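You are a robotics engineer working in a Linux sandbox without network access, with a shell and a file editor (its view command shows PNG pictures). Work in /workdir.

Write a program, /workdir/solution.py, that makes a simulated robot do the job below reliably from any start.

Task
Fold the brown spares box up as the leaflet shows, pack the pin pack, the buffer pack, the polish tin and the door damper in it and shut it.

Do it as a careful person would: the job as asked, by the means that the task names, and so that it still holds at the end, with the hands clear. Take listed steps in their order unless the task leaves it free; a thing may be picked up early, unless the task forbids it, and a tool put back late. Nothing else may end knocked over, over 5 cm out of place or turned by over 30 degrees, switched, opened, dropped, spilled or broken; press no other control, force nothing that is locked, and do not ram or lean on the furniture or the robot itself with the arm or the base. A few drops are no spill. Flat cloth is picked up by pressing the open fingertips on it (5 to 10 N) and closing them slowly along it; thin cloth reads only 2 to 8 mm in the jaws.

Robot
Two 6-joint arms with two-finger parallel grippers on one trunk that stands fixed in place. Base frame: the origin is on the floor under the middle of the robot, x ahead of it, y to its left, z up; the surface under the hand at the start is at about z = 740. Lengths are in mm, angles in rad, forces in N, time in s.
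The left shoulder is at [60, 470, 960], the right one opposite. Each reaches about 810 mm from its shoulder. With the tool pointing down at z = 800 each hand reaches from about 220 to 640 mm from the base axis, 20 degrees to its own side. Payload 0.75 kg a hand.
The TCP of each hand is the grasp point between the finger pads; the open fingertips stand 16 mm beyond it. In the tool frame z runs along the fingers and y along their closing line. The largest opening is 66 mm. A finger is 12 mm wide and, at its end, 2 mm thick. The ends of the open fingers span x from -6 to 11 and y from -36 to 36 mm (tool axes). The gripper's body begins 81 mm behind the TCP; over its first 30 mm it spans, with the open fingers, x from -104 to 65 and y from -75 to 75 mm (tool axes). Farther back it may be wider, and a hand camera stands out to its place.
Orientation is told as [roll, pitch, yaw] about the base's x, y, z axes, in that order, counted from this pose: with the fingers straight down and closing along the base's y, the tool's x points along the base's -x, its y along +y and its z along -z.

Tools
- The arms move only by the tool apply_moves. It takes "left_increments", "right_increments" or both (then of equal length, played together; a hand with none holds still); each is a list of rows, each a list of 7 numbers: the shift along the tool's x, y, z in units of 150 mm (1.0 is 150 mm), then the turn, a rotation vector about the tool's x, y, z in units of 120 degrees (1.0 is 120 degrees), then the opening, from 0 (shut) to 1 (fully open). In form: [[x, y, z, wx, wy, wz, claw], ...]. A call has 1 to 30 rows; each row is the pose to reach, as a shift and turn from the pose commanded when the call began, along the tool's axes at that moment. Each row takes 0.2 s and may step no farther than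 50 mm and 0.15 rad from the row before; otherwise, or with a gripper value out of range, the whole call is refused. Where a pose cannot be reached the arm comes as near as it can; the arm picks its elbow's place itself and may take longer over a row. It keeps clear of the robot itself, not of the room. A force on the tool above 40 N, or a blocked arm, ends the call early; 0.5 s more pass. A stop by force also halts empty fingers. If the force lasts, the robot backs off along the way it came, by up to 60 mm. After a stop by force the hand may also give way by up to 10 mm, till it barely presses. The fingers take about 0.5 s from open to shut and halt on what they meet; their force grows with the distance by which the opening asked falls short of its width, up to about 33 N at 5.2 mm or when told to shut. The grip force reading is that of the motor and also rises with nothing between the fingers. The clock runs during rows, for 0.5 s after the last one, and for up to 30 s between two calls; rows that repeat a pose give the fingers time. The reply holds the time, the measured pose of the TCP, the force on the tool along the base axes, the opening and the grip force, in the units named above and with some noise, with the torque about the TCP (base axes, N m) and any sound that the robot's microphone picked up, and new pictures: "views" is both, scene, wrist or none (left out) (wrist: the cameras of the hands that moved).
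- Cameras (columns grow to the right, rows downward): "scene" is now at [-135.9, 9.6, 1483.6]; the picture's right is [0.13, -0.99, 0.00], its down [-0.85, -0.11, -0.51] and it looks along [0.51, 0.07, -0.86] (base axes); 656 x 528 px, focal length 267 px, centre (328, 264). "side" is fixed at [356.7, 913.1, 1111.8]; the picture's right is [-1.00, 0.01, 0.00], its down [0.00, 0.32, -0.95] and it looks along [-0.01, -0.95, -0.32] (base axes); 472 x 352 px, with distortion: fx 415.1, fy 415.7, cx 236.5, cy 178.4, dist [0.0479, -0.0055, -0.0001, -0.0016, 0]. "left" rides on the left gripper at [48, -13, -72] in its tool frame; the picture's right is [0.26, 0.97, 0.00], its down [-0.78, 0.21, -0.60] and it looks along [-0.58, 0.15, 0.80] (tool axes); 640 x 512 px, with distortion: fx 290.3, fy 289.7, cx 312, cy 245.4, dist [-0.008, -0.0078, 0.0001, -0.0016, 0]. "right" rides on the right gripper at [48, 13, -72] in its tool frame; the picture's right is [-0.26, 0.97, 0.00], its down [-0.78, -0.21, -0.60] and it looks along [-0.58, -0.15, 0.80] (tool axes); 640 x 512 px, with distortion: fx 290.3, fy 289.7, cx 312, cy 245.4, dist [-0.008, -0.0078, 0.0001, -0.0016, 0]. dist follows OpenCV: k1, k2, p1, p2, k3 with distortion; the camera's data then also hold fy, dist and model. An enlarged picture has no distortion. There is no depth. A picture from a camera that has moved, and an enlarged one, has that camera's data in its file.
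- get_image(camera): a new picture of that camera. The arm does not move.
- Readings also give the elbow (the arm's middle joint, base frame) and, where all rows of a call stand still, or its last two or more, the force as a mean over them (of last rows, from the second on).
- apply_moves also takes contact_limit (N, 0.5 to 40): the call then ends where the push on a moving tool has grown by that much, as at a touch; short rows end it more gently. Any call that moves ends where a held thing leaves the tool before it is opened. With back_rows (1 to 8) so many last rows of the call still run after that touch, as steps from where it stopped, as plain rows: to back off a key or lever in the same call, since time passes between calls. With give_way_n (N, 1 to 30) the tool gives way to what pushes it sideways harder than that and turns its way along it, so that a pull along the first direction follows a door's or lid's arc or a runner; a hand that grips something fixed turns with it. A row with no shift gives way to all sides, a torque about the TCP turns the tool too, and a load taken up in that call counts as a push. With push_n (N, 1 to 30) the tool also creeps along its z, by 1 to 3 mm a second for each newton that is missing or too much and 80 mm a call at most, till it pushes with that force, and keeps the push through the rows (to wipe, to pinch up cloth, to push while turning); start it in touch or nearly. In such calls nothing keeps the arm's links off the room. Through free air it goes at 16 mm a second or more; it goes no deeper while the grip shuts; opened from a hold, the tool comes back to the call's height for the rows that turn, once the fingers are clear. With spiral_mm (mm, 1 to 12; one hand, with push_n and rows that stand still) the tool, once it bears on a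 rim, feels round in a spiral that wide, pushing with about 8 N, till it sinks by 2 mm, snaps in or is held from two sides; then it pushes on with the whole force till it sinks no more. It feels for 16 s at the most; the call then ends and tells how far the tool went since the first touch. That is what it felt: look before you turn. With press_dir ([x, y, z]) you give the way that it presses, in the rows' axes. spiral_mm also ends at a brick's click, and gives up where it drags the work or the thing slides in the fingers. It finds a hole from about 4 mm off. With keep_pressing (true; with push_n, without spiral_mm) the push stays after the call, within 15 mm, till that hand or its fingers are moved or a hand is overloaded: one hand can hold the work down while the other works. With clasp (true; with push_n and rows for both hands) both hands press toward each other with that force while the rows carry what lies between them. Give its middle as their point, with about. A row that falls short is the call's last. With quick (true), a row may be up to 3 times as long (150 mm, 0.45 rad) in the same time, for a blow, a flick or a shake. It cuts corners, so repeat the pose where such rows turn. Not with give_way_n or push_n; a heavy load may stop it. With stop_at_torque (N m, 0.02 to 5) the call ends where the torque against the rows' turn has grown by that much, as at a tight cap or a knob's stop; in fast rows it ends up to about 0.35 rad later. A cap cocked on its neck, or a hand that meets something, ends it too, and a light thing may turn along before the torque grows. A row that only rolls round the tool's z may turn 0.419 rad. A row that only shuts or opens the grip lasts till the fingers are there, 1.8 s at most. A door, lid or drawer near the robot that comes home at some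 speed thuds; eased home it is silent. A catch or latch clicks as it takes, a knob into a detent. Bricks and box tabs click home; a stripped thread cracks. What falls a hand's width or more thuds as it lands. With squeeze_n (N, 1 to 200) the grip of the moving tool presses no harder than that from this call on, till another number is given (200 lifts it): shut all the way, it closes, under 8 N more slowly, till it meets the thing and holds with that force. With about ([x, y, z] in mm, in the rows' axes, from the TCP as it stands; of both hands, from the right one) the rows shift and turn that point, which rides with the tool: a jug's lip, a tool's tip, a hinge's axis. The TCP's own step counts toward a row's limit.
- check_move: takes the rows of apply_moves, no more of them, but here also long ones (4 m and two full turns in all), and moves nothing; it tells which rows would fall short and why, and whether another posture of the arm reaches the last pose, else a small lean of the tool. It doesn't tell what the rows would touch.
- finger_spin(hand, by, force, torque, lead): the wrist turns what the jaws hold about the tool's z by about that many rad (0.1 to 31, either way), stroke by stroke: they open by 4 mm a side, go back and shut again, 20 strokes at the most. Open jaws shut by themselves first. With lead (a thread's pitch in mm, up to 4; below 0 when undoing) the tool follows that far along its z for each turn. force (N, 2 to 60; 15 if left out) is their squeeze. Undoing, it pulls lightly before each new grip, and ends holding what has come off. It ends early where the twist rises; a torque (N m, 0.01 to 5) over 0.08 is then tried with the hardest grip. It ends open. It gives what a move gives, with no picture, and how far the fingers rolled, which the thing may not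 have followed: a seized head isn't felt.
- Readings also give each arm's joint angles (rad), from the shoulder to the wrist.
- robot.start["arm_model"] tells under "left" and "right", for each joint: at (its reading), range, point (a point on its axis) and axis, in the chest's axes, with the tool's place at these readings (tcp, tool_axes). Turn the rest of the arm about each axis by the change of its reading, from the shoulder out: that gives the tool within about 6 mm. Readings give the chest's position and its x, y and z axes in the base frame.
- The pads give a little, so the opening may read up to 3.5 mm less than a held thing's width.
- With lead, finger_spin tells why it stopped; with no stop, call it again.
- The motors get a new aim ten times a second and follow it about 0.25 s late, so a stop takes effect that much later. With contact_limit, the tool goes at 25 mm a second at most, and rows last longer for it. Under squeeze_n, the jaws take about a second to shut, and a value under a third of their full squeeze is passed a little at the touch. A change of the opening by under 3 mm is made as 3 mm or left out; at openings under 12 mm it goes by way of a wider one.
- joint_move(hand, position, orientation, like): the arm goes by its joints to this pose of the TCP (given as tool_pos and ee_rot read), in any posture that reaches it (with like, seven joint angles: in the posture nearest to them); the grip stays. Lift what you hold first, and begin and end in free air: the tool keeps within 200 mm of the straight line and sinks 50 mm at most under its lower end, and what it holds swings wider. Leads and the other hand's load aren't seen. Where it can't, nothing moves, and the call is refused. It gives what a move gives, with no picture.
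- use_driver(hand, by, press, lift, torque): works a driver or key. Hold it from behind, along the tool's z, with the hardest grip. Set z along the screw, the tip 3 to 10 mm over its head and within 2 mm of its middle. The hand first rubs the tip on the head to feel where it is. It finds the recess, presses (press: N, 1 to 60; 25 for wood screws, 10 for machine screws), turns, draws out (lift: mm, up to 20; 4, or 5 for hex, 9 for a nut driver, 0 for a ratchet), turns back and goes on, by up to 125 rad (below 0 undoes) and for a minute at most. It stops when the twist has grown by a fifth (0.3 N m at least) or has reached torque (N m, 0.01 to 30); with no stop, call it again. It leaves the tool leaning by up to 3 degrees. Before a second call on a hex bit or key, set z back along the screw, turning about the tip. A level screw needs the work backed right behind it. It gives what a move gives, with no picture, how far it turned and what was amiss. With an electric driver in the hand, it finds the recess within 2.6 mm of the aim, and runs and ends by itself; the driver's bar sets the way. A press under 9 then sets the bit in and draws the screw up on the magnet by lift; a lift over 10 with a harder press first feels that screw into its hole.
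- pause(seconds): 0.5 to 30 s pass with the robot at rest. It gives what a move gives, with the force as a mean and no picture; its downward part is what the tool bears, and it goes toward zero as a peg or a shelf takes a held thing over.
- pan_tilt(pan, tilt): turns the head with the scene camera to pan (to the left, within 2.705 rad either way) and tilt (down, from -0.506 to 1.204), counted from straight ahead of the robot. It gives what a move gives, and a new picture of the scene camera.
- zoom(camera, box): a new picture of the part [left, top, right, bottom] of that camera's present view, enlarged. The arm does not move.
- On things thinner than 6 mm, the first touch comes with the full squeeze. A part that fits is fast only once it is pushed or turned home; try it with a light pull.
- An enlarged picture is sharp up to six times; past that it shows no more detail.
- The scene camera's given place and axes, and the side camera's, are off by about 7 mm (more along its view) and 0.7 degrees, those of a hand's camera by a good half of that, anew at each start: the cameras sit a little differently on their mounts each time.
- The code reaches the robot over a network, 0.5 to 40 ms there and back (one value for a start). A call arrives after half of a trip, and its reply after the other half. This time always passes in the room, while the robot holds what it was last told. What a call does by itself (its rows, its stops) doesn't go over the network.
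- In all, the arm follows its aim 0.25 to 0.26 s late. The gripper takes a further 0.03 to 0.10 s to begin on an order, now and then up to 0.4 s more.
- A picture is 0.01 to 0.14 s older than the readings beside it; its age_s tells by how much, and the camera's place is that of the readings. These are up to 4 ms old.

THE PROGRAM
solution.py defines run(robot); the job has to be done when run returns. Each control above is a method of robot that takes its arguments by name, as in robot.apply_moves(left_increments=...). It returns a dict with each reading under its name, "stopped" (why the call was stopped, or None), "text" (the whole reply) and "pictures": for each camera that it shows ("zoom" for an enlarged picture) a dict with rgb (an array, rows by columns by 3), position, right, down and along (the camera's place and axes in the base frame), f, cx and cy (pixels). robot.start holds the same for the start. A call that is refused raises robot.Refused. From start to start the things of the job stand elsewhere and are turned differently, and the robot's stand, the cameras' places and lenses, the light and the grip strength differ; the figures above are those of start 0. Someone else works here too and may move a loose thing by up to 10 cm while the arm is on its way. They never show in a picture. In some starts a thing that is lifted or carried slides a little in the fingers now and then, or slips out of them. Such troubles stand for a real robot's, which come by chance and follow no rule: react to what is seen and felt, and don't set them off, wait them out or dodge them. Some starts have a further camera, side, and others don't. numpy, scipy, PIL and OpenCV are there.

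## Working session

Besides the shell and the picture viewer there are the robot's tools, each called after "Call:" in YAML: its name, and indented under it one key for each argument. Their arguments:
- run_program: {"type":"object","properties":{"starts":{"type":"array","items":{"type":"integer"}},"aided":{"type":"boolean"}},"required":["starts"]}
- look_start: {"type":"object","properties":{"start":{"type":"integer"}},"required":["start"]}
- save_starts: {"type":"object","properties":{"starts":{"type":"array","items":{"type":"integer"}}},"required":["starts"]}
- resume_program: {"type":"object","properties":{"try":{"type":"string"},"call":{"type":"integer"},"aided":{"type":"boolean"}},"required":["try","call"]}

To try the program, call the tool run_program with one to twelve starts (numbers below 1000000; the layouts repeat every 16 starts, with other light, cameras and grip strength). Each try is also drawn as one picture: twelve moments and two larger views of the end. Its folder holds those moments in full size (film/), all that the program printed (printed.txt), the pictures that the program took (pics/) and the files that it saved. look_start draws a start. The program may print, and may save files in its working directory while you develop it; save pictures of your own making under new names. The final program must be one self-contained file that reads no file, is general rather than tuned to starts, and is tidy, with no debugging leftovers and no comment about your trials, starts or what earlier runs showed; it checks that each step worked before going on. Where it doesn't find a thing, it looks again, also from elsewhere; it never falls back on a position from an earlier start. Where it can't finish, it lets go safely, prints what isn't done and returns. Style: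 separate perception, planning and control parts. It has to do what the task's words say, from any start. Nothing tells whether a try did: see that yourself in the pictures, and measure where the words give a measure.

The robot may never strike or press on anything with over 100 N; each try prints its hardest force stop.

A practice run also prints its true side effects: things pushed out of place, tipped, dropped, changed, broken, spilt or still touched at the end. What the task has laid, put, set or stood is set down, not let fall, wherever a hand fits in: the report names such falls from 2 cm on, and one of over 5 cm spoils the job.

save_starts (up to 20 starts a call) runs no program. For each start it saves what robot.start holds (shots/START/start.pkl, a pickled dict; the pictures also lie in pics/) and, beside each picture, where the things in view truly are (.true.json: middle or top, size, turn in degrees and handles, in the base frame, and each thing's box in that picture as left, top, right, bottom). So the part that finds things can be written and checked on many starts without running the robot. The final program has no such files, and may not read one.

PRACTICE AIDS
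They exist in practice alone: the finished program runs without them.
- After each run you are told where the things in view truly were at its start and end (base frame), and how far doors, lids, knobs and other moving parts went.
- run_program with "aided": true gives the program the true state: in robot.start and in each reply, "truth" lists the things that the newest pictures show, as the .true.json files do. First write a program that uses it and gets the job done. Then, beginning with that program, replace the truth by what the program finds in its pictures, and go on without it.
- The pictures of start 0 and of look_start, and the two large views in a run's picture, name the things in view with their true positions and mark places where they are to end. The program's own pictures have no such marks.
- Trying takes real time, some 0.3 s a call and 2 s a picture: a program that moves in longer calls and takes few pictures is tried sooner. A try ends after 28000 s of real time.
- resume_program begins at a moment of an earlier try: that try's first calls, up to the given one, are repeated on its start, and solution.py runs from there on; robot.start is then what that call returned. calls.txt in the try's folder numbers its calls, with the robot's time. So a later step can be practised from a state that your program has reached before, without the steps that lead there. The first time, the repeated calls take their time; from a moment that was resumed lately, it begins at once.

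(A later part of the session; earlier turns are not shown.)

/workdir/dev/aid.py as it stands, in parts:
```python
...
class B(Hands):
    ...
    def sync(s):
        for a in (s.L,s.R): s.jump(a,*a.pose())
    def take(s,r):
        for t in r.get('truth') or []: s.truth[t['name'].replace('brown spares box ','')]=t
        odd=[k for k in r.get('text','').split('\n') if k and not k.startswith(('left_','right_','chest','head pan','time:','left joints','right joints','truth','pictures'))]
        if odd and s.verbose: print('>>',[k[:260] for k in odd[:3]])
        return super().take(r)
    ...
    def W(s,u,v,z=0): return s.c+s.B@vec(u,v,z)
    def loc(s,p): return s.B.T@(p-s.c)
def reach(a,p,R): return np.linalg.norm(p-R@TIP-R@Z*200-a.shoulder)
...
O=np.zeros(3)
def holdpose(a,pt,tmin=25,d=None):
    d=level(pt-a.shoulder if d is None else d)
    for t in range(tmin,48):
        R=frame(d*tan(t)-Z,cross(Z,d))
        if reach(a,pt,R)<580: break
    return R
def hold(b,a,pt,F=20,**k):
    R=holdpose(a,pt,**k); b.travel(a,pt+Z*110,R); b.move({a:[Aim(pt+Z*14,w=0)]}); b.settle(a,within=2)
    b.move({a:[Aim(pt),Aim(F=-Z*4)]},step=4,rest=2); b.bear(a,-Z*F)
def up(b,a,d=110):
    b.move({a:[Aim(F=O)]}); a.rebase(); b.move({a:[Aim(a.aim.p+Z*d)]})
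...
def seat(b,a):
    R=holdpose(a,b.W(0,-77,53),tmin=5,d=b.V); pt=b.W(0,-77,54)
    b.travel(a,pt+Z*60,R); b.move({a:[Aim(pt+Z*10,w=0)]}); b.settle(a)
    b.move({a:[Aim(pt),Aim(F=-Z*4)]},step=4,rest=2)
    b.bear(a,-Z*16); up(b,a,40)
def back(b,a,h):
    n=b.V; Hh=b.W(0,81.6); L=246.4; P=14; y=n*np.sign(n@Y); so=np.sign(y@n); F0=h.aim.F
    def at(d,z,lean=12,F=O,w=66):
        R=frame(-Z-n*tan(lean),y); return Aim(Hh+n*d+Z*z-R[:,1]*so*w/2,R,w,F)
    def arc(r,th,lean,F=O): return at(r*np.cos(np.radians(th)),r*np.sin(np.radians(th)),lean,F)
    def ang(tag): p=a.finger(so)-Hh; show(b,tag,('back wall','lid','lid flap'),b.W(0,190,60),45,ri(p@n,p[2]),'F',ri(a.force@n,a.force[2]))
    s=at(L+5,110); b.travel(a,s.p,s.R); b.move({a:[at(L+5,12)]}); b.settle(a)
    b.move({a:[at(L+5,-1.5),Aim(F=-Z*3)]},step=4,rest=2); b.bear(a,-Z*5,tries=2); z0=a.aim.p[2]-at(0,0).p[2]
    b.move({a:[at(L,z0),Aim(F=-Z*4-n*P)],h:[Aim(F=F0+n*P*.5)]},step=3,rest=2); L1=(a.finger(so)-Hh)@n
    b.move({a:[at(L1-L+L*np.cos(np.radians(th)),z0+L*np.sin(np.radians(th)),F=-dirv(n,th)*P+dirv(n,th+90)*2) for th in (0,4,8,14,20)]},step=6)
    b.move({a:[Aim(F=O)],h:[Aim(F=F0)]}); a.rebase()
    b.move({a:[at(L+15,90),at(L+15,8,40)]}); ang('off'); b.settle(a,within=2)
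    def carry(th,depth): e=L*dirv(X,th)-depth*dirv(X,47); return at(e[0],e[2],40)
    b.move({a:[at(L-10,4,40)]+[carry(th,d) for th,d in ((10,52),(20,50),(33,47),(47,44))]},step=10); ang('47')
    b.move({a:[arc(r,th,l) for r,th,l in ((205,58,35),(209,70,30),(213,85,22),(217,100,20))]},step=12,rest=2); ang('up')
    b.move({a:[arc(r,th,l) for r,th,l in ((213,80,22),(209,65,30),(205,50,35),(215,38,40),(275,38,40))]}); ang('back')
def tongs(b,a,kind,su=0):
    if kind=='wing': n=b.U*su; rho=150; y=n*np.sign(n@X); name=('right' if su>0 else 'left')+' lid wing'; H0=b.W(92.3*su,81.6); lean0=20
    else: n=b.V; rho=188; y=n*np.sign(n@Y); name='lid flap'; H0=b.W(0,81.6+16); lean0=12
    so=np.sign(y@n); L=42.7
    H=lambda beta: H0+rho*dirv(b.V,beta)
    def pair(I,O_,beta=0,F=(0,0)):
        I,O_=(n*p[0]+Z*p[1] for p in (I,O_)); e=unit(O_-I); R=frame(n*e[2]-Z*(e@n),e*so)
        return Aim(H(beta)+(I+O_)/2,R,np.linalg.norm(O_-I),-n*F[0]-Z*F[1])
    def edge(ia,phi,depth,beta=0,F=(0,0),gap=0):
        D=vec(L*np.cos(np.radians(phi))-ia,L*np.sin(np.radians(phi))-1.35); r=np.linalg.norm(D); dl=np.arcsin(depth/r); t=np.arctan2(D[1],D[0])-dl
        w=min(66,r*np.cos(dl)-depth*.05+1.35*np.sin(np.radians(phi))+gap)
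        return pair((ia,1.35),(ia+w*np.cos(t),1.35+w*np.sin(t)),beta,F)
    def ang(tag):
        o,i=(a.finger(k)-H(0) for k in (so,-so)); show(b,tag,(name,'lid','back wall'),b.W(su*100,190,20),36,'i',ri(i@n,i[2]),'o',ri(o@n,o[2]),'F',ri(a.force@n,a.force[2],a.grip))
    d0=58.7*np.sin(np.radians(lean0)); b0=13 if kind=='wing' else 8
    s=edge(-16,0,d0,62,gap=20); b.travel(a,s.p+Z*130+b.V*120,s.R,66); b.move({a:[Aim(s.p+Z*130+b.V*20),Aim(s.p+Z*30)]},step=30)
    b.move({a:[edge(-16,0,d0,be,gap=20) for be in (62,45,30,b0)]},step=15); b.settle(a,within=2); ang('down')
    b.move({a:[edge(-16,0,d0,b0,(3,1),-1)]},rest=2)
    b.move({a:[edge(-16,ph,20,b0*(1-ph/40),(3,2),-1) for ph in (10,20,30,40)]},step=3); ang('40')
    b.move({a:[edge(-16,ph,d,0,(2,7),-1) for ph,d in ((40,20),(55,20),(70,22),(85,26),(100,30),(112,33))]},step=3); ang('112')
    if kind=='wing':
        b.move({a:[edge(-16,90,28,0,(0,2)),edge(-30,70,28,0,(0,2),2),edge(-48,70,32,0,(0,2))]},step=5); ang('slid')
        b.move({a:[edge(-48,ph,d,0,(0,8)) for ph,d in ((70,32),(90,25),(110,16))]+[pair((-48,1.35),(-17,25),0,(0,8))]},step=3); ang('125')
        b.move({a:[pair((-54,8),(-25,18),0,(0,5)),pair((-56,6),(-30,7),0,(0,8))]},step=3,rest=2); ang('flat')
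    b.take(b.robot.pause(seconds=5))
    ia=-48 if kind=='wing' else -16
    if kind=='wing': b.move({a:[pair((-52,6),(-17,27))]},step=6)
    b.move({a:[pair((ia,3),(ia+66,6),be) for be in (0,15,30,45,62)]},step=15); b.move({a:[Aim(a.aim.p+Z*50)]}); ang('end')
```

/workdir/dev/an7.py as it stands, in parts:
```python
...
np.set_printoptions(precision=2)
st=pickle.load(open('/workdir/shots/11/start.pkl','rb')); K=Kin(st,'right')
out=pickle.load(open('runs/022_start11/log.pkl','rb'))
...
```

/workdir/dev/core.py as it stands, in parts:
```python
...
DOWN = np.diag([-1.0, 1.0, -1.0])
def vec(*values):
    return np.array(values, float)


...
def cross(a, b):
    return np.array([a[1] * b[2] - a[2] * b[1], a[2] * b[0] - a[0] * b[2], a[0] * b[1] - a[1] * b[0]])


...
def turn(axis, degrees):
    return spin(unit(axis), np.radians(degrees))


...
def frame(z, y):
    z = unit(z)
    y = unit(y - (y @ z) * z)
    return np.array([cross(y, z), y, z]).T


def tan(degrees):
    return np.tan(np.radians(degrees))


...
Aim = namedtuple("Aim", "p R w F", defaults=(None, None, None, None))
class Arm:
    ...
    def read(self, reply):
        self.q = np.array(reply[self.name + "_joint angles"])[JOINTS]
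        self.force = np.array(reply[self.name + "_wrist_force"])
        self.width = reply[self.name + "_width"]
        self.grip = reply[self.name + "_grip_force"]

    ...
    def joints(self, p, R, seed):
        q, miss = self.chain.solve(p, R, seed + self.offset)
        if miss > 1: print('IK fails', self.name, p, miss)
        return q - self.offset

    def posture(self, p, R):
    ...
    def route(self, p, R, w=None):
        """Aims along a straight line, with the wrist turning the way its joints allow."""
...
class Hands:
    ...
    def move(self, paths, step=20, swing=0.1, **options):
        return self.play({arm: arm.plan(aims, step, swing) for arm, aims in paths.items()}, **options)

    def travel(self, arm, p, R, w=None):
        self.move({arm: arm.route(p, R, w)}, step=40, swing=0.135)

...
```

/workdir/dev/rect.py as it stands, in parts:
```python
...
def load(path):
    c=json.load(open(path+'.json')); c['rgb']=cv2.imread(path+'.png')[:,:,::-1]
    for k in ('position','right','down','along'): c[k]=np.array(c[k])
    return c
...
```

Call:
resume_program:
  try: "033_start11"
  call: 306
  aided: true

```text
start 11: the program crashed; ended at 478 s after 59 calls; force stops 0; side effects: spares box is still touched; picture: runs/036_start11/film.png
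truly, at the start (base frame, mm): brown spares box middle [359.0, 10.0, 741.0], turned 178.0 degrees; pin pack middle [294.0, 256.0, 750.0], turned 78.0 degrees; brown spares box inside top [359.0, 9.0, 743.0], turned 178.0 degrees; buffer pack middle [474.0, 258.0, 749.0], turned 151.0 degrees; polish tin middle [575.0, 207.0, 749.0], turned -77.0 degrees; door damper middle [378.0, 284.0, 748.0], turned -62.0 degrees; brown spares box back wall middle [356.0, -97.0, 741.0], turned to -0.0 degrees (shut 90.0, open 0.0); brown spares box right side middle [237.0, 14.0, 741.0], turned to 0.0 degrees (shut 90.0, open 0.0); brown spares box front wall middle [362.0, 118.0, 741.0], turned to -0.0 degrees (shut 90.0, open 0.0); brown spares box left side middle [481.0, 7.0, 741.0], turned to 0.0 degrees (shut 90.0, open 0.0); brown spares box right back ear middle [234.0, -93.0, 741.0], turned to 0.0 degrees (shut 90.0, open 0.0); brown spares box wall top middle [363.0, 146.0, 741.0], turned to -0.0 degrees (shut 90.0, open 0.0); brown spares box left back ear middle [478.0, -100.0, 741.0], turned to 0.0 degrees (shut 90.0, open 0.0); brown spares box right front ear middle [240.0, 121.0, 741.0], turned to -0.0 degrees (shut 90.0, open 0.0); brown spares box left front ear middle [484.0, 114.0, 741.0], turned to -0.0 degrees (shut 90.0, open 0.0); brown spares box inner wall middle [363.0, 175.0, 741.0], turned to -0.0 degrees (shut 90.0, open 0.0)
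truly, at the end (base frame, mm): brown spares box middle [417.0, -74.0, 741.0], turned 179.0 degrees; pin pack middle [294.0, 256.0, 750.0], turned 78.0 degrees; brown spares box inside top [417.0, -76.0, 743.0], turned 179.0 degrees; buffer pack middle [474.0, 258.0, 749.0], turned 151.0 degrees; polish tin middle [575.0, 207.0, 749.0], turned -77.0 degrees; door damper middle [378.0, 284.0, 748.0], turned -62.0 degrees; brown spares box right lid wing middle [302.0, -280.0, 776.0], turned to 0.1 degrees (shut 90.0, open 0.0); brown spares box back wall middle [415.0, -181.0, 747.0], turned to 11.8 degrees (shut 90.0, open 0.0); brown spares box right back ear middle [347.0, -148.0, 768.0], turned to 95.2 degrees (shut 90.0, open 0.0); brown spares box left back ear middle [484.0, -152.0, 768.0], turned to 93.6 degrees (shut 90.0, open 0.0); brown spares box right side middle [320.0, -72.0, 767.0], turned to 88.8 degrees (shut 90.0, open 0.0); brown spares box left side middle [514.0, -76.0, 767.0], turned to 88.8 degrees (shut 90.0, open 0.0); brown spares box inner wall middle [419.0, 1.0, 768.0], turned to 96.6 degrees (shut 90.0, open 0.0); brown spares box front wall middle [419.0, 8.0, 767.0], turned to 89.5 degrees (shut 90.0, open 0.0); brown spares box wall top middle [419.0, 4.0, 793.0], turned to 82.6 degrees (shut 90.0, open 0.0); brown spares box lid middle [413.0, -279.0, 775.0], turned to 5.5 degrees (shut 90.0, open 0.0)
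truly, parts that move: brown spares box back wall turns from 90 (shut) to 0 (open) degrees: -0 at the start, -0 to 76.5 on the way, 11.8 at the end; brown spares box right side turns from 90 (shut) to 0 (open) degrees: 0 at the start, 0 to 88.9 on the way, 88.8 at the end; brown spares box front wall turns from 90 (shut) to 0 (open) degrees: -0 at the start, -0 to 90.5 on the way, 89.5 at the end; brown spares box left side turns from 90 (shut) to 0 (open) degrees: 0 at the start, 0 to 88.9 on the way, 88.8 at the end; brown spares box right back ear turns from 90 (shut) to 0 (open) degrees: 0 at the start, 0 to 95.2 on the way, 95.2 at the end; brown spares box wall top turns from 90 (shut) to 0 (open) degrees: -0 at the start, -0 to 82.6 on the way, 82.6 at the end; brown spares box left back ear turns from 90 (shut) to 0 (open) degrees: 0 at the start, 0 to 93.7 on the way, 93.6 at the end; brown spares box right front ear turns from 90 (shut) to 0 (open) degrees: -0 at the start, -0 to 89.6 on the way, 89.6 at the end
>> ['5.87 times; it has an f, cx and cy of its own']
>> ['taken']
>> ['2.40 times; it has an f, cx and cy of its own']
>> ['heard: click, click']
>> ['2.40 times; it has an f, cx and cy of its own']
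>> ['2.39 times; it has an f, cx and cy of its own']
>> ['5.86 times; it has an f, cx and cy of its own']
off 0 3 1 | 262 9 F 0 2 | 411 -72 741.0 179.0
>> ['5.86 times; it has an f, cx and cy of its own']
47 28 24 2 | 138 144 F 1 -4 | 412 -69 741.0 179.0
>> ['5.87 times; it has an f, cx and cy of its own']
up 76 26 12 | -27 211 F 15 0 | 414 -69 741.0 179.0
>> ['5.86 times; it has an f, cx and cy of its own']
back 30 10 1 | 216 167 F -1 -3 | 414 -69 741.0 179.0
>> ['2.40 times; it has an f, cx and cy of its own']
>> ['right hand out of reach, approached as far as the arm can: row 11 (row 11: joint 6 at its end (1 is at the shoulder); short by 6.0 mm and 0.0 rad)']
>> ['right hand out of reach, approached as far as the arm can: row 1 (row 1: joint 6 at its end (1 is at the shoulder); short by 21.0 mm and 0.087 rad)']
>> ['right hand out of reach, approached as far as the arm can: row 1 (row 1: joint 6 at its end (1 is at the shoulder); short by 16.0 mm and 0.087 rad)']
>> ['7.33 times; it has an f, cx and cy of its own']
down 0 6 12 | i 8 32 o 72 14 F 2 2 0 | 417 -74 741.0 179.0
Traceback (most recent call last):
  File "solution.py", line 9, in run
    try: tongs(b,b.R,'wing',1)
         ~~~~~^^^^^^^^^^^^^^^^
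  File "/workdir/dev/aid.py", line 196, in tongs
    b.move({a:[edge(-16,0,d0,b0,(3,1),-1)]},rest=2)
    ~~~~~~^^^^^^^^^^^^^^^^^^^^^^^^^^^^^^^^^^^^^^^^^
  File "/workdir/dev/core.py", line 261, in move
    return self.play({arm: arm.plan(aims, step, swing) for arm, aims in paths.items()}, **options)
           ~~~~~~~~~^^^^^^^^^^^^^^^^^^^^^^^^^^^^^^^^^^^^^^^^^^^^^^^^^^^^^^^^^^^^^^^^^^^^^^^^^^^^^^
  File "/workdir/dev/core.py", line 252, in play
    reply = self.take(self.robot.apply_moves(**call, **options))
                      ~~~~~~~~~~~~~~~~~~~~~~^^^^^^^^^^^^^^^^^^^
Refused: row 4 steps farther than a row can; nothing moved
```

```bash
cd /workdir
cat > dev/fake.py <<'E'
import pickle, numpy as np
import core, aid
from core import *
class FB(aid.B):
    verbose=False
    def __init__(s,c=(410,-70),yaw=180):
        class Rb: pass
        r=Rb(); r.start=pickle.load(open('/workdir/shots/11/start.pkl','rb')); r.pause=lambda seconds: s.last
        super().__init__(r); s.c=vec(*c,740); s.yaw=yaw; s.cz=741; s.B=turn(Z,yaw); s.U,s.V=s.B[:,0],s.B[:,1]; s.log={s.L:[],s.R:[]}
    def look(s,*a,**k): return {}
    def jump(s,a,p,R): a.q=a.sent=a.posture(p,R); a.aim=Aim(p,R,a.claw,np.zeros(3))
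    def settle(s,*a,**k): pass
    def bear(s,a,F,**k): a.aim=a.aim._replace(F=F)
    def play(s,scripts,rest=0,**o):
        for a,rows in scripts.items():
            for q,w in rows: s.log[a].append(q)
            a.sent,a.claw=rows[-1]; a.width=a.claw; a.q=a.joints(a.aim.p,a.aim.R,a.sent)
    def report(s,tag):
        for a,l in s.log.items():
            if l:
                l=np.array(l); print(tag,a.name,'min',np.degrees(l.min(0)).round(),'max',np.degrees(l.max(0)).round(),'OVER' if (l.min(0)<a.chain.limits[:,0]).any() or (l.max(0)>a.chain.limits[:,1]).any() else '')
        s.log={s.L:[],s.R:[]}
aid.show=lambda *a,**k:{}
E
python3 - <<'E'
s=open('dev/aid.py').read()
s=s.replace("rho=150; y=n*np.sign(n@X);","rho=150; y=-n*np.sign(n@X);")
s=s.replace("not k.startswith((","'cx and cy' not in k and not k.startswith(('taken',")
s=s.replace("def holdpose(a,pt,tmin=25,d=None):","def holdpose(a,pt,tmin=25,d=None,flip=1):").replace("R=frame(d*tan(t)-Z,cross(Z,d))","R=frame(d*tan(t)-Z,cross(Z,d)*flip)")
s=s.replace("Hh=b.W(0,81.6); L=246.4","Hh=b.W(-30,81.6); L=246.4").replace("((205,58,35),(209,70,30),(213,85,22),(217,100,20))","((200,58,35),(198,70,30),(198,85,22),(198,103,20))")
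s=s.replace("((10,52),(20,50),(33,47),(47,44))","((10,56),(20,54),(33,51),(47,48))")
open('dev/aid.py','w').write(s)
E
cat > /tmp/t.py <<'E'
import sys; sys.path.insert(0,'/workdir/dev')
from fake import *
from aid import *
b=FB(); print(np.degrees(b.R.chain.limits).round().T)
b.jump(b.R,vec(380,-300,900),frame(-Z,X)); b.jump(b.L,vec(380,200,900),frame(-Z,Y))
hold(b,b.L,b.W(30,-35,1.3),F=16,tmin=5,d=b.V,flip=-1); b.report('hold')
back(b,b.R,b.L); b.report('back')
for k,su in (('wing',1),('wing',-1),('flap',0)): tongs(b,b.R,k,su); b.report(k)
E
python3 /tmp/t.py
```

```text
[[-175. -104.    2. -175. -105. -175.]
 [ 175.   70.  178.  175.  126.  175.]]
hold left min [41. 19. 39.  0. 68. 50.] max [ 56.  63.  93.   4.  82. 149.] 
back left min [ 56.  62.  46.   4.  67. 148.] max [ 57.  63.  46.   4.  68. 148.] 
back right min [ -9.   7.  67.   2.  39. -46.] max [ 40.  33. 113.  58.  71. 111.] 
wing right min [ -0. -28.  93. -62.  18. -75.] max [ 56.  43. 144.  40.  80.  17.] 
IK fails right [ 517.  -292.   991.8] 4.540570639479029
IK fails right [ 517.  -267.   991.8] 11.026870738716866
IK fails right [ 517.  -242.   991.8] 17.84007377936183
IK fails right [ 517.  -237.   966.8] 12.380709204226434
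IK fails right [ 517.  -232.   941.8] 7.1943648098013
IK fails right [ 517.  -227.   916.8] 3.9194739620573955
wing right min [  13.    7. -104.  -78.   16.  -74.] max [ 41. 142. 122.  12. 135.  15.] OVER
flap right min [  4.  -3.  75. -29.  36. -54.] max [ 33.  38. 119.  25.  86.  53.] 
```

```bash
cd /workdir; python3 - <<'E'
s=open('dev/aid.py').read()
s=s.replace("s=edge(-16,0,d0,62,gap=20); b.travel(a,s.p+Z*130+b.V*120,s.R,66); b.move({a:[Aim(s.p+Z*130+b.V*20),Aim(s.p+Z*30)]},step=30)","s=pair((-16,70),(50,70),62); b.travel(a,s.p,s.R,66)")
s=s.replace("b.move({a:[edge(-16,0,d0,be,gap=20) for be in (62,45,30,b0)]},step=15)","b.move({a:[edge(-16,0,d0*f,be,gap=20) for be,f in ((62,.3),(45,.7),(30,1),(b0,1))]},step=15)")
open('dev/aid.py','w').write(s)
E
python3 /tmp/t.py | tail -3
cat > solution.py <<'E'
import sys; sys.path.insert(0,'/workdir/dev')
from aid import *
def run(robot):
    b=B(robot); b.sync(); b.look()
    seat(b,b.L); b.look()
    hold(b,b.L,b.W(30,-35,1.3),F=16,tmin=5,d=b.V,flip=-1); b.look()
    back(b,b.R,b.L); b.move({b.R:[Aim(b.R.aim.p+Z*50)]})
    try: tongs(b,b.R,'wing',1)
    except Blocked: pass
    b.travel(b.R,vec(380,-400,1000),frame(-Z,X)); up(b,b.L)
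    b.travel(b.L,vec(380,200,900),frame(-Z,Y)); print(b.look(h=55))
E
```

```text
wing right min [  0.  -1.  93. -62.  18. -75.] max [ 49.  43. 144.  41.  80.  17.] 
wing right min [  17.    7.   50. -110.   15.  -74.] max [ 41.  57. 126.   8.  96.  48.] 
flap right min [  8.   7.  74. -29.  36. -52.] max [ 33.  38. 119.  25.  81.  53.] 
```

Call:
resume_program:
  try: "033_start11"
  call: 306
  aided: true

```text
start 11: the program ran to its end; ended at 510 s after 66 calls; force stops 0; side effects: none; picture: runs/037_start11/film.png
truly, at the start (base frame, mm): brown spares box middle [359.0, 10.0, 741.0], turned 178.0 degrees; pin pack middle [294.0, 256.0, 750.0], turned 78.0 degrees; brown spares box inside top [359.0, 9.0, 743.0], turned 178.0 degrees; buffer pack middle [474.0, 258.0, 749.0], turned 151.0 degrees; polish tin middle [575.0, 207.0, 749.0], turned -77.0 degrees; door damper middle [378.0, 284.0, 748.0], turned -62.0 degrees; brown spares box back wall middle [356.0, -97.0, 741.0], turned to -0.0 degrees (shut 90.0, open 0.0); brown spares box right side middle [237.0, 14.0, 741.0], turned to 0.0 degrees (shut 90.0, open 0.0); brown spares box front wall middle [362.0, 118.0, 741.0], turned to -0.0 degrees (shut 90.0, open 0.0); brown spares box left side middle [481.0, 7.0, 741.0], turned to 0.0 degrees (shut 90.0, open 0.0); brown spares box right back ear middle [234.0, -93.0, 741.0], turned to 0.0 degrees (shut 90.0, open 0.0); brown spares box wall top middle [363.0, 146.0, 741.0], turned to -0.0 degrees (shut 90.0, open 0.0); brown spares box left back ear middle [478.0, -100.0, 741.0], turned to 0.0 degrees (shut 90.0, open 0.0); brown spares box right front ear middle [240.0, 121.0, 741.0], turned to -0.0 degrees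 (shut 90.0, open 0.0); brown spares box left front ear middle [484.0, 114.0, 741.0], turned to -0.0 degrees (shut 90.0, open 0.0); brown spares box inner wall middle [363.0, 175.0, 741.0], turned to -0.0 degrees (shut 90.0, open 0.0)
truly, at the end (base frame, mm): brown spares box middle [422.0, -51.0, 741.0], turned -168.0 degrees; pin pack middle [294.0, 256.0, 750.0], turned 78.0 degrees; brown spares box inside top [422.0, -53.0, 743.0], turned -168.0 degrees; buffer pack middle [474.0, 258.0, 749.0], turned 151.0 degrees; polish tin middle [575.0, 207.0, 749.0], turned -77.0 degrees; door damper middle [378.0, 284.0, 748.0], turned -62.0 degrees; brown spares box wall top middle [406.0, 26.0, 793.0], turned to 84.8 degrees (shut 90.0, open 0.0); brown spares box front wall middle [405.0, 29.0, 767.0], turned to 89.5 degrees (shut 90.0, open 0.0); brown spares box inner wall middle [406.0, 22.0, 768.0], turned to 94.3 degrees (shut 90.0, open 0.0); brown spares box right front ear middle [339.0, 12.0, 768.0], turned to 89.6 degrees (shut 90.0, open 0.0); brown spares box lid flap middle [483.0, -351.0, 758.0], turned to 1.2 degrees (shut 90.0, open 0.0); brown spares box right lid wing middle [356.0, -281.0, 756.0], turned to 20.0 degrees (shut 90.0, open 0.0); brown spares box left side middle [516.0, -32.0, 767.0], turned to 88.9 degrees (shut 90.0, open 0.0); brown spares box right side middle [327.0, -71.0, 767.0], turned to 88.9 degrees (shut 90.0, open 0.0); brown spares box lid middle [464.0, -256.0, 749.0], turned to 3.3 degrees (shut 90.0, open 0.0); brown spares box right back ear middle [370.0, -139.0, 768.0], turned to 95.2 degrees (shut 90.0, open 0.0)
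truly, parts that move: brown spares box back wall turns from 90 (shut) to 0 (open) degrees: -0 at the start, -0 to 78.1 on the way, 1.4 at the end; brown spares box right side turns from 90 (shut) to 0 (open) degrees: 0 at the start, 0 to 88.9 on the way, 88.9 at the end; brown spares box front wall turns from 90 (shut) to 0 (open) degrees: -0 at the start, -0 to 90.5 on the way, 89.5 at the end; brown spares box left side turns from 90 (shut) to 0 (open) degrees: 0 at the start, 0 to 88.9 on the way, 88.9 at the end; brown spares box right back ear turns from 90 (shut) to 0 (open) degrees: 0 at the start, 0 to 95.2 on the way, 95.2 at the end; brown spares box wall top turns from 90 (shut) to 0 (open) degrees: -0 at the start, -0 to 84.8 on the way, 84.8 at the end; brown spares box left back ear turns from 90 (shut) to 0 (open) degrees: 0 at the start, 0 to 93.7 on the way, 93.5 at the end; brown spares box right front ear turns from 90 (shut) to 0 (open) degrees: -0 at the start, -0 to 89.6 on the way, 89.6 at the end
>> ['heard: click, click']
off 0 4 1 | 261 10 F -1 2 | 408 -66 741.0 179.0
47 29 23 1 | 137 143 F 0 -4 | 408 -64 741.0 179.0
up 78 32 1 | -45 193 F 5 0 | 408 -64 741.0 179.0
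back 30 12 1 | 218 166 F 0 -4 | 408 -64 741.0 179.0
down 0 7 7 | i -17 35 o 45 11 F -1 1 0 | 408 -64 741.0 179.0
40 26 0 0 | i -17 2 o 35 7 F 6 4 3 | 409 -63 741.0 180.0
112 57 0 0 | i -18 12 o 5 25 F 11 31 26 | 413 -57 742.0 -176.0
slid 23 0 0 | i -46 1 o 20 9 F 2 3 0 | 416 -56 741.0 -174.0
125 54 0 0 | i -40 2 o -9 27 F 14 18 12 | 420 -52 742.0 -170.0
flat 13 0 0 | i -54 3 o -28 4 F -2 1 0 | 422 -50 741.0 -168.0
end 20 3 1 | i -28 185 o 38 188 F 0 -3 0 | 422 -51 741.0 -168.0
{'wall top': 84.8, 'front wall': 89.5, 'inner wall': 94.3, 'right front ear': 89.6, 'lid flap': 1.2, 'right lid wing': 20.0, 'left side': 88.9, 'right side': 88.9, 'lid': 3.3, 'right back ear': 95.2}
```

```bash
cd /workdir
ls shots/0 shots/0/pics; python3 - <<'E'
import json,glob,numpy as np
import matplotlib
E
python3 - <<'E'
import json,glob,numpy as np
for s in range(16):
    T={}
    for f in glob.glob(f'shots/{s}/pics/*.true.json'):
        d=json.load(open(f)); d=d if isinstance(d,list) else d.get('things',d)
        for t in d: T[t['name']]=t
    b=T['brown spares box']; print(s,[round(x) for x in b['centre'][:2]],round((b['yaw']-180+180)%360-180),*[(k.split()[0],*[round(x) for x in T[k]['centre'][:2]],round(T[k]['yaw'])) for k in ('pin pack','buffer pack','polish tin','door damper') if k in T],[k for k in T if 'brown' not in k and k not in ('pin pack','buffer pack','polish tin','door damper')])
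E
```

```text
shots/0:
pics
start.pkl

shots/0/pics:
000_left.json
000_left.png
000_left.true.json
000_right.json
000_right.png
000_right.true.json
000_scene.json
000_scene.png
000_scene.true.json
000_side.json
000_side.png
000_side.true.json
0 [424, -42] 29 ('pin', 620, 323, -163) ('buffer', 471, 300, -161) ('polish', 359, 349, -180) ('door', 298, 216, -108) []
1 [428, -180] -36 ('pin', 264, 53, 93) ('buffer', 455, 206, -80) ('polish', 558, 123, 39) ('door', 317, 166, -116) []
2 [350, -142] -26 ('pin', 330, 299, -95) ('buffer', 385, 211, 172) ('polish', 567, 201, -142) ('door', 501, 111, -82) []
3 [438, -248] -18 ('pin', 305, 23, 34) ('buffer', 573, 131, -164) ('polish', 444, 21, 174) ('door', 626, -145, -61) []
4 [395, -44] -20 ('pin', 475, 360, 58) ('buffer', 547, 159, 21) ('polish', 581, 347, -162) ('door', 348, 187, -25) []
5 [416, -169] 18 ('pin', 567, 215, -64) ('buffer', 430, 109, -111) ('polish', 561, 129, -4) ('door', 598, 33, -105) []
6 [442, -177] 5 ('pin', 330, 127, -34) ('buffer', 370, 229, -3) ('polish', 556, 228, -139) ('door', 444, 97, -21) []
7 [332, -94] -25 ('pin', 526, 213, -97) ('buffer', 553, 88, 89) ('polish', 321, 257, 172) ('door', 534, 323, -114) []
8 [430, -203] 3 ('pin', 457, 81, 163) ('buffer', 469, 182, -78) ('polish', 637, -112, 63) ('door', 536, 138, 78) []
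9 [332, -210] -5 ('pin', 388, 84, 62) ('buffer', 498, 112, -82) ('polish', 290, 58, 53) ('door', 589, 139, -64) ['leaflet']
10 [448, -102] -23 ('pin', 287, 77, 81) ('buffer', 431, 196, 69) ('polish', 577, 321, 71) ('door', 509, 244, -96) []
11 [359, 10] -2 ('pin', 294, 256, 78) ('buffer', 474, 258, 151) ('polish', 575, 207, -77) ('door', 378, 284, -62) []
12 [315, -128] 31 ('pin', 407, 131, -168) ('buffer', 566, 53, -7) ('polish', 222, 198, -74) ('door', 309, 122, -154) []
13 [437, -202] 17 ('pin', 584, 97, -29) ('buffer', 325, 53, -166) ('polish', 408, 277, 101) ('door', 499, 204, -148) []
14 [274, -219] -9 ('pin', 258, 187, 56) ('buffer', 333, 53, 57) ('polish', 379, 201, -129) ('door', 465, 9, 137) []
15 [400, -226] 5 ('pin', 499, 120, -170) ('buffer', 404, 95, 66) ('polish', 538, 20, 140) ('door', 277, 32, -40) []Traceback (most recent call last):
  File "<stdin>", line 2, in <module>
ModuleNotFoundError: No module named 'matplotlib'
```

```bash
cd /workdir; cat runs/027_start11/solution.py; cat runs/026_start11/solution.py | tail -12; sed -n '336,347p' runs/037_start11/calls.txt | tr '\n' ';'; python3 - <<'E'
import json
d=json.load(open('shots/11/pics/000_scene.true.json')); d=d if isinstance(d,list) else d.get('things',d)
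for t in d:
    if 'brown' not in t['name']: print(t)
E
```

```text
import sys; sys.path.insert(0,'/workdir/dev')
from aid import *
def run(robot):
    b=B(robot); b.sync(); b.look()
    b.travel(b.R,vec(400,-300,900),frame(-Z,X))
    hold(b,b.L,b.W(40,-15,1.3),F=18)
    crease(b,b.R,b.L,'left side',b.W(-96.5,0),-b.U,51,X,T=7,top=140)
    up(b,b.L); b.look()
    shift(b,(405,-70),180,{b.L:(0,-150),b.R:(0,170)})
    hold(b,b.L,b.W(-35,-20,1.3),F=18,d=-Y)
    crease(b,b.R,b.L,'right side',b.W(96.5,0),b.U,51,X,T=7,top=140)
    up(b,b.L); b.look()
import sys; sys.path.insert(0,'/workdir/dev')
from aid import *
def run(robot):
    b=B(robot); b.look()
    b.swing(b.R,vec(400,-300,900),frame(-Z,X))
    hold(b,b.L,b.W(40,-15,1.3),F=18)
    crease(b,b.R,b.L,'left side',b.W(-96.5,0),-b.U,51,X,T=7,top=138)
    up(b,b.L); b.look()
    shift(b,(405,-70),180,{b.L:(0,-150),b.R:(0,170)})
    hold(b,b.L,b.W(-35,-20,1.3),F=18,d=-Y)
    crease(b,b.R,b.L,'right side',b.W(96.5,0),b.U,51,X,T=7,top=138)
    up(b,b.L); b.look()
336 439.4 s apply_moves;337 440.5 s apply_moves;338 442.6 s apply_moves;339 442.6 s zoom;340 448.4 s apply_moves;341 448.4 s zoom;342 453.3 s apply_moves;343 453.3 s zoom;344 457.8 s apply_moves;345 457.8 s zoom;346 458.9 s apply_moves;347 462.7 s apply_moves;{'name': 'pin pack', 'centre': [294.0, 256.0, 750.0], 'size': [62.0, 40.0, 20.0], 'yaw': 78.0, 'tilt': 0, 'foot_top_z': [740.0, 760.0], 'box': [212, 252, 240, 270]}
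{'name': 'buffer pack', 'centre': [474.0, 258.0, 749.0], 'size': [55.0, 36.0, 18.0], 'yaw': 151.0, 'tilt': 0, 'foot_top_z': [740.0, 758.0], 'box': [221, 201, 242, 221]}
{'name': 'polish tin', 'centre': [575.0, 207.0, 749.0], 'size': [47.0, 47.0, 19.0], 'yaw': -77.0, 'tilt': 0, 'foot_top_z': [740.0, 759.0], 'box': [242, 179, 258, 193]}
{'name': 'door damper', 'centre': [378.0, 284.0, 748.0], 'size': [69.0, 20.0, 17.0], 'yaw': -62.0, 'tilt': 0, 'foot_top_z': [740.0, 757.0], 'box': [207, 231, 231, 245]}
```

```bash
cd /workdir; cat >> dev/aid.py <<'E'
def feasible(a,p,R):
    if reach(a,p,R)>583: return False
    q=a.posture(p,R); return bool((q>a.chain.limits[:,0]+.15).all() and (q<a.chain.limits[:,1]-.15).all())
def tow(b,a,c1,yaw1=180):
    c1=vec(*c1,740); c0=b.c; dy=(yaw1-b.yaw+180)%360-180; B0=b.B
    def at(f,z,w,t):
        Q=turn(Z,dy*f)@B0; return Aim(c0+(c1-c0)*f+Q@vec(0,-78.2,z),frame(-Z+Q[:,1]*0-Q[:,0]*tan(t),-Q[:,1]),w)
    t=next(t for t in range(0,40,2) if all(reach(a,*at(f,z,0,t)[:2])<582 for f,z in ((0,32),(1,32),(0,90),(1,90))))
    s=at(0,90,30,t); b.travel(a,s.p,s.R,30); b.settle(a,within=2); b.move({a:[at(0,32,30,t)]}); b.settle(a,within=2); b.move({a:[Aim(w=0)]},rest=3,squeeze_n=200); w=a.width
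    b.move({a:[at(1,32,0,t)]},step=14); b.settle(a,within=2); b.move({a:[Aim(w=22)]},rest=2); b.move({a:[at(1,90,22,t)]}); b.look(); print('towed',t,w,b.c,b.yaw)
SPOTS={'pin pack':(-37,-22,0),'polish tin':(-37,42,0),'buffer pack':(37,-26,0),'door damper':(37,35,90)}
def pack(b,a,name):
    t=b.truth[name]; c=vec(*t['centre'][:2],748); wd=t['size'][1]; u,v,rot=SPOTS[name]; goal=b.W(u,v,8+2.7); best=None
    for yaw in (np.arange(0,360,30) if 'tin' in name else (t['yaw'],t['yaw']+180)):
        for yaw2 in (b.yaw+90+rot,b.yaw+270+rot):
            for tilt in (0,8,-8,16,-16,24,-24):
                R1,R2=(turn(Z,y)@turn(Y,tilt)@DOWN for y in (yaw,yaw2))
                if all(feasible(a,p+Z*h,R) for p,R in ((c,R1),(goal,R2)) for h in (0,70)):
                    cost=abs(tilt)*8+abs(a.posture(c,R1)[5]-a.posture(goal,R2)[5])*20+abs(a.posture(c,R1)[5])*5
                    if best is None or cost<best[0]: best=cost,R1,R2,tilt
                    break
    _,R1,R2,tilt=best
    b.travel(a,c+Z*75,R1,min(66,wd+24)); b.move({a:[Aim(c+Z*25)]}); b.settle(a,within=1.5); b.move({a:[Aim(c)]},step=10); b.settle(a,within=1.5)
    b.move({a:[Aim(w=0)]},rest=7,squeeze_n=10); w0=a.width; g=a.grip
    b.move({a:[Aim(c+Z*70)]},step=15); b.move({a:a.route(goal+Z*68,R2)},step=30,swing=.12); b.move({a:[Aim(goal+Z*8)]},step=12); b.settle(a,within=1.5)
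    b.move({a:[Aim(goal-Z*1.5)]},step=4,rest=1); w1=a.width; f=a.force
    b.move({a:[Aim(w=w1+10)]},rest=3); b.move({a:[Aim(goal+Z*70)]}); b.look(h=40); t=b.truth[name]
    print(name,'tilt',tilt,'w',w0,w1,'grip',g,f,'at',b.loc(vec(*t['centre'])),t['yaw'],t['tilt'])
E
cat > solution.py <<'E'
import sys; sys.path.insert(0,'/workdir/dev')
from aid import *
def run(robot):
    b=B(robot); b.sync(); b.look(vec(400,50,740),250); up(b,b.L)
    b.travel(b.R,vec(330,-420,1000),frame(-Z,X)); b.look()
    tow(b,b.L,(365,45))
    b.travel(b.L,vec(300,400,950),frame(-Z,Y)); b.look(vec(420,250,740),80); print(b.truth.keys())
    for n in ('polish tin','pin pack','door damper','buffer pack'): pack(b,b.L,n)
    tow(b,b.L,(390,125))
    b.travel(b.L,vec(330,330,950),frame(-Z,Y)); print(b.look(h=55))
E
```

```text
(no output)
```

Call:
resume_program:
  try: "037_start11"
  call: 346
  aided: true

```text
start 11: the program ran to its end; ended at 603 s after 108 calls; force stops 0; side effects: none; picture: runs/038_start11/film.png
truly, at the start (base frame, mm): brown spares box middle [359.0, 10.0, 741.0], turned 178.0 degrees; pin pack middle [294.0, 256.0, 750.0], turned 78.0 degrees; brown spares box inside top [359.0, 9.0, 743.0], turned 178.0 degrees; buffer pack middle [474.0, 258.0, 749.0], turned 151.0 degrees; polish tin middle [575.0, 207.0, 749.0], turned -77.0 degrees; door damper middle [378.0, 284.0, 748.0], turned -62.0 degrees; brown spares box back wall middle [356.0, -97.0, 741.0], turned to -0.0 degrees (shut 90.0, open 0.0); brown spares box right side middle [237.0, 14.0, 741.0], turned to 0.0 degrees (shut 90.0, open 0.0); brown spares box front wall middle [362.0, 118.0, 741.0], turned to -0.0 degrees (shut 90.0, open 0.0); brown spares box left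 side middle [481.0, 7.0, 741.0], turned to 0.0 degrees (shut 90.0, open 0.0); brown spares box right back ear middle [234.0, -93.0, 741.0], turned to 0.0 degrees (shut 90.0, open 0.0); brown spares box wall top middle [363.0, 146.0, 741.0], turned to -0.0 degrees (shut 90.0, open 0.0); brown spares box left back ear middle [478.0, -100.0, 741.0], turned to 0.0 degrees (shut 90.0, open 0.0); brown spares box right front ear middle [240.0, 121.0, 741.0], turned to -0.0 degrees (shut 90.0, open 0.0); brown spares box left front ear middle [484.0, 114.0, 741.0], turned to -0.0 degrees (shut 90.0, open 0.0); brown spares box inner wall middle [363.0, 175.0, 741.0], turned to -0.0 degrees (shut 90.0, open 0.0)
truly, at the end (base frame, mm): brown spares box middle [391.0, 127.0, 741.0], turned -180.0 degrees; pin pack middle [428.0, 151.0, 753.0], turned 90.0 degrees; brown spares box inside top [391.0, 125.0, 743.0], turned -180.0 degrees; buffer pack middle [354.0, 152.0, 752.0], turned 90.0 degrees; polish tin middle [427.0, 85.0, 752.0], turned -106.0 degrees; door damper middle [353.0, 92.0, 751.0], turned -180.0 degrees; brown spares box wall top middle [390.0, 205.0, 793.0], turned to 83.9 degrees (shut 90.0, open 0.0); brown spares box front wall middle [390.0, 209.0, 767.0], turned to 89.5 degrees (shut 90.0, open 0.0); brown spares box inner wall middle [390.0, 202.0, 768.0], turned to 95.3 degrees (shut 90.0, open 0.0); brown spares box right side middle [294.0, 127.0, 767.0], turned to 88.9 degrees (shut 90.0, open 0.0); brown spares box left side middle [488.0, 127.0, 767.0], turned to 88.9 degrees (shut 90.0, open 0.0); brown spares box lid flap middle [391.0, -133.0, 877.0], turned to 1.4 degrees (shut 90.0, open 0.0); brown spares box right back ear middle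 [322.0, 51.0, 768.0], turned to 95.1 degrees (shut 90.0, open 0.0); brown spares box left back ear middle [459.0, 50.0, 768.0], turned to 93.5 degrees (shut 90.0, open 0.0); brown spares box back wall middle [391.0, 23.0, 754.0], turned to 28.4 degrees (shut 90.0, open 0.0); brown spares box right lid wing middle [279.0, -61.0, 817.0], turned to 0.1 degrees (shut 90.0, open 0.0)
truly, parts that move: brown spares box back wall turns from 90 (shut) to 0 (open) degrees: -0 at the start, -0 to 78.1 on the way, 28.4 at the end; brown spares box right side turns from 90 (shut) to 0 (open) degrees: 0 at the start, 0 to 88.9 on the way, 88.9 at the end; brown spares box front wall turns from 90 (shut) to 0 (open) degrees: -0 at the start, -0 to 90.5 on the way, 89.5 at the end; brown spares box left side turns from 90 (shut) to 0 (open) degrees: 0 at the start, 0 to 88.9 on the way, 88.9 at the end; brown spares box right back ear turns from 90 (shut) to 0 (open) degrees: 0 at the start, 0 to 95.2 on the way, 95.1 at the end; brown spares box wall top turns from 90 (shut) to 0 (open) degrees: -0 at the start, -0 to 85 on the way, 83.9 at the end; brown spares box left back ear turns from 90 (shut) to 0 (open) degrees: 0 at the start, 0 to 93.7 on the way, 93.5 at the end; brown spares box right front ear turns from 90 (shut) to 0 (open) degrees: -0 at the start, -0 to 89.6 on the way, 89.6 at the end
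towed 0 8.6 [365.  45. 740.] 180.0
dict_keys(['brown spares box', 'pin pack', 'inside', 'buffer pack', 'polish tin', 'door damper', 'inner wall', 'front wall', 'wall top', 'right side', 'lid flap', 'right back ear', 'left side', 'back wall', 'left back ear', 'lid', 'right lid wing', 'left lid wing'])
polish tin tilt 0 w 46.2 46.4 grip 8.2 [-6.8  7.5  7.8] at [-37.  42.  12.] -106.0 0
pin pack tilt 0 w 39.2 39.2 grip 9.0 [-0.9  0.6  6.3] at [-38. -25.  13.] 90.0 0
door damper tilt 0 w 19.6 19.4 grip 9.0 [-0.6  0.6  8. ] at [37. 34. 11.] 180.0 0
buffer pack tilt 0 w 35.2 35.2 grip 8.4 [-3.2  5.3  8.5] at [ 36. -25.  12.] 90.0 0
towed 0 8.4 [391. 127. 740.] -180.0
{'wall top': 83.9, 'front wall': 89.5, 'inner wall': 95.3, 'right side': 88.9, 'left side': 88.9, 'lid flap': 1.4, 'right back ear': 95.1, 'left back ear': 93.5, 'back wall': 28.4, 'right lid wing': 0.1}
```

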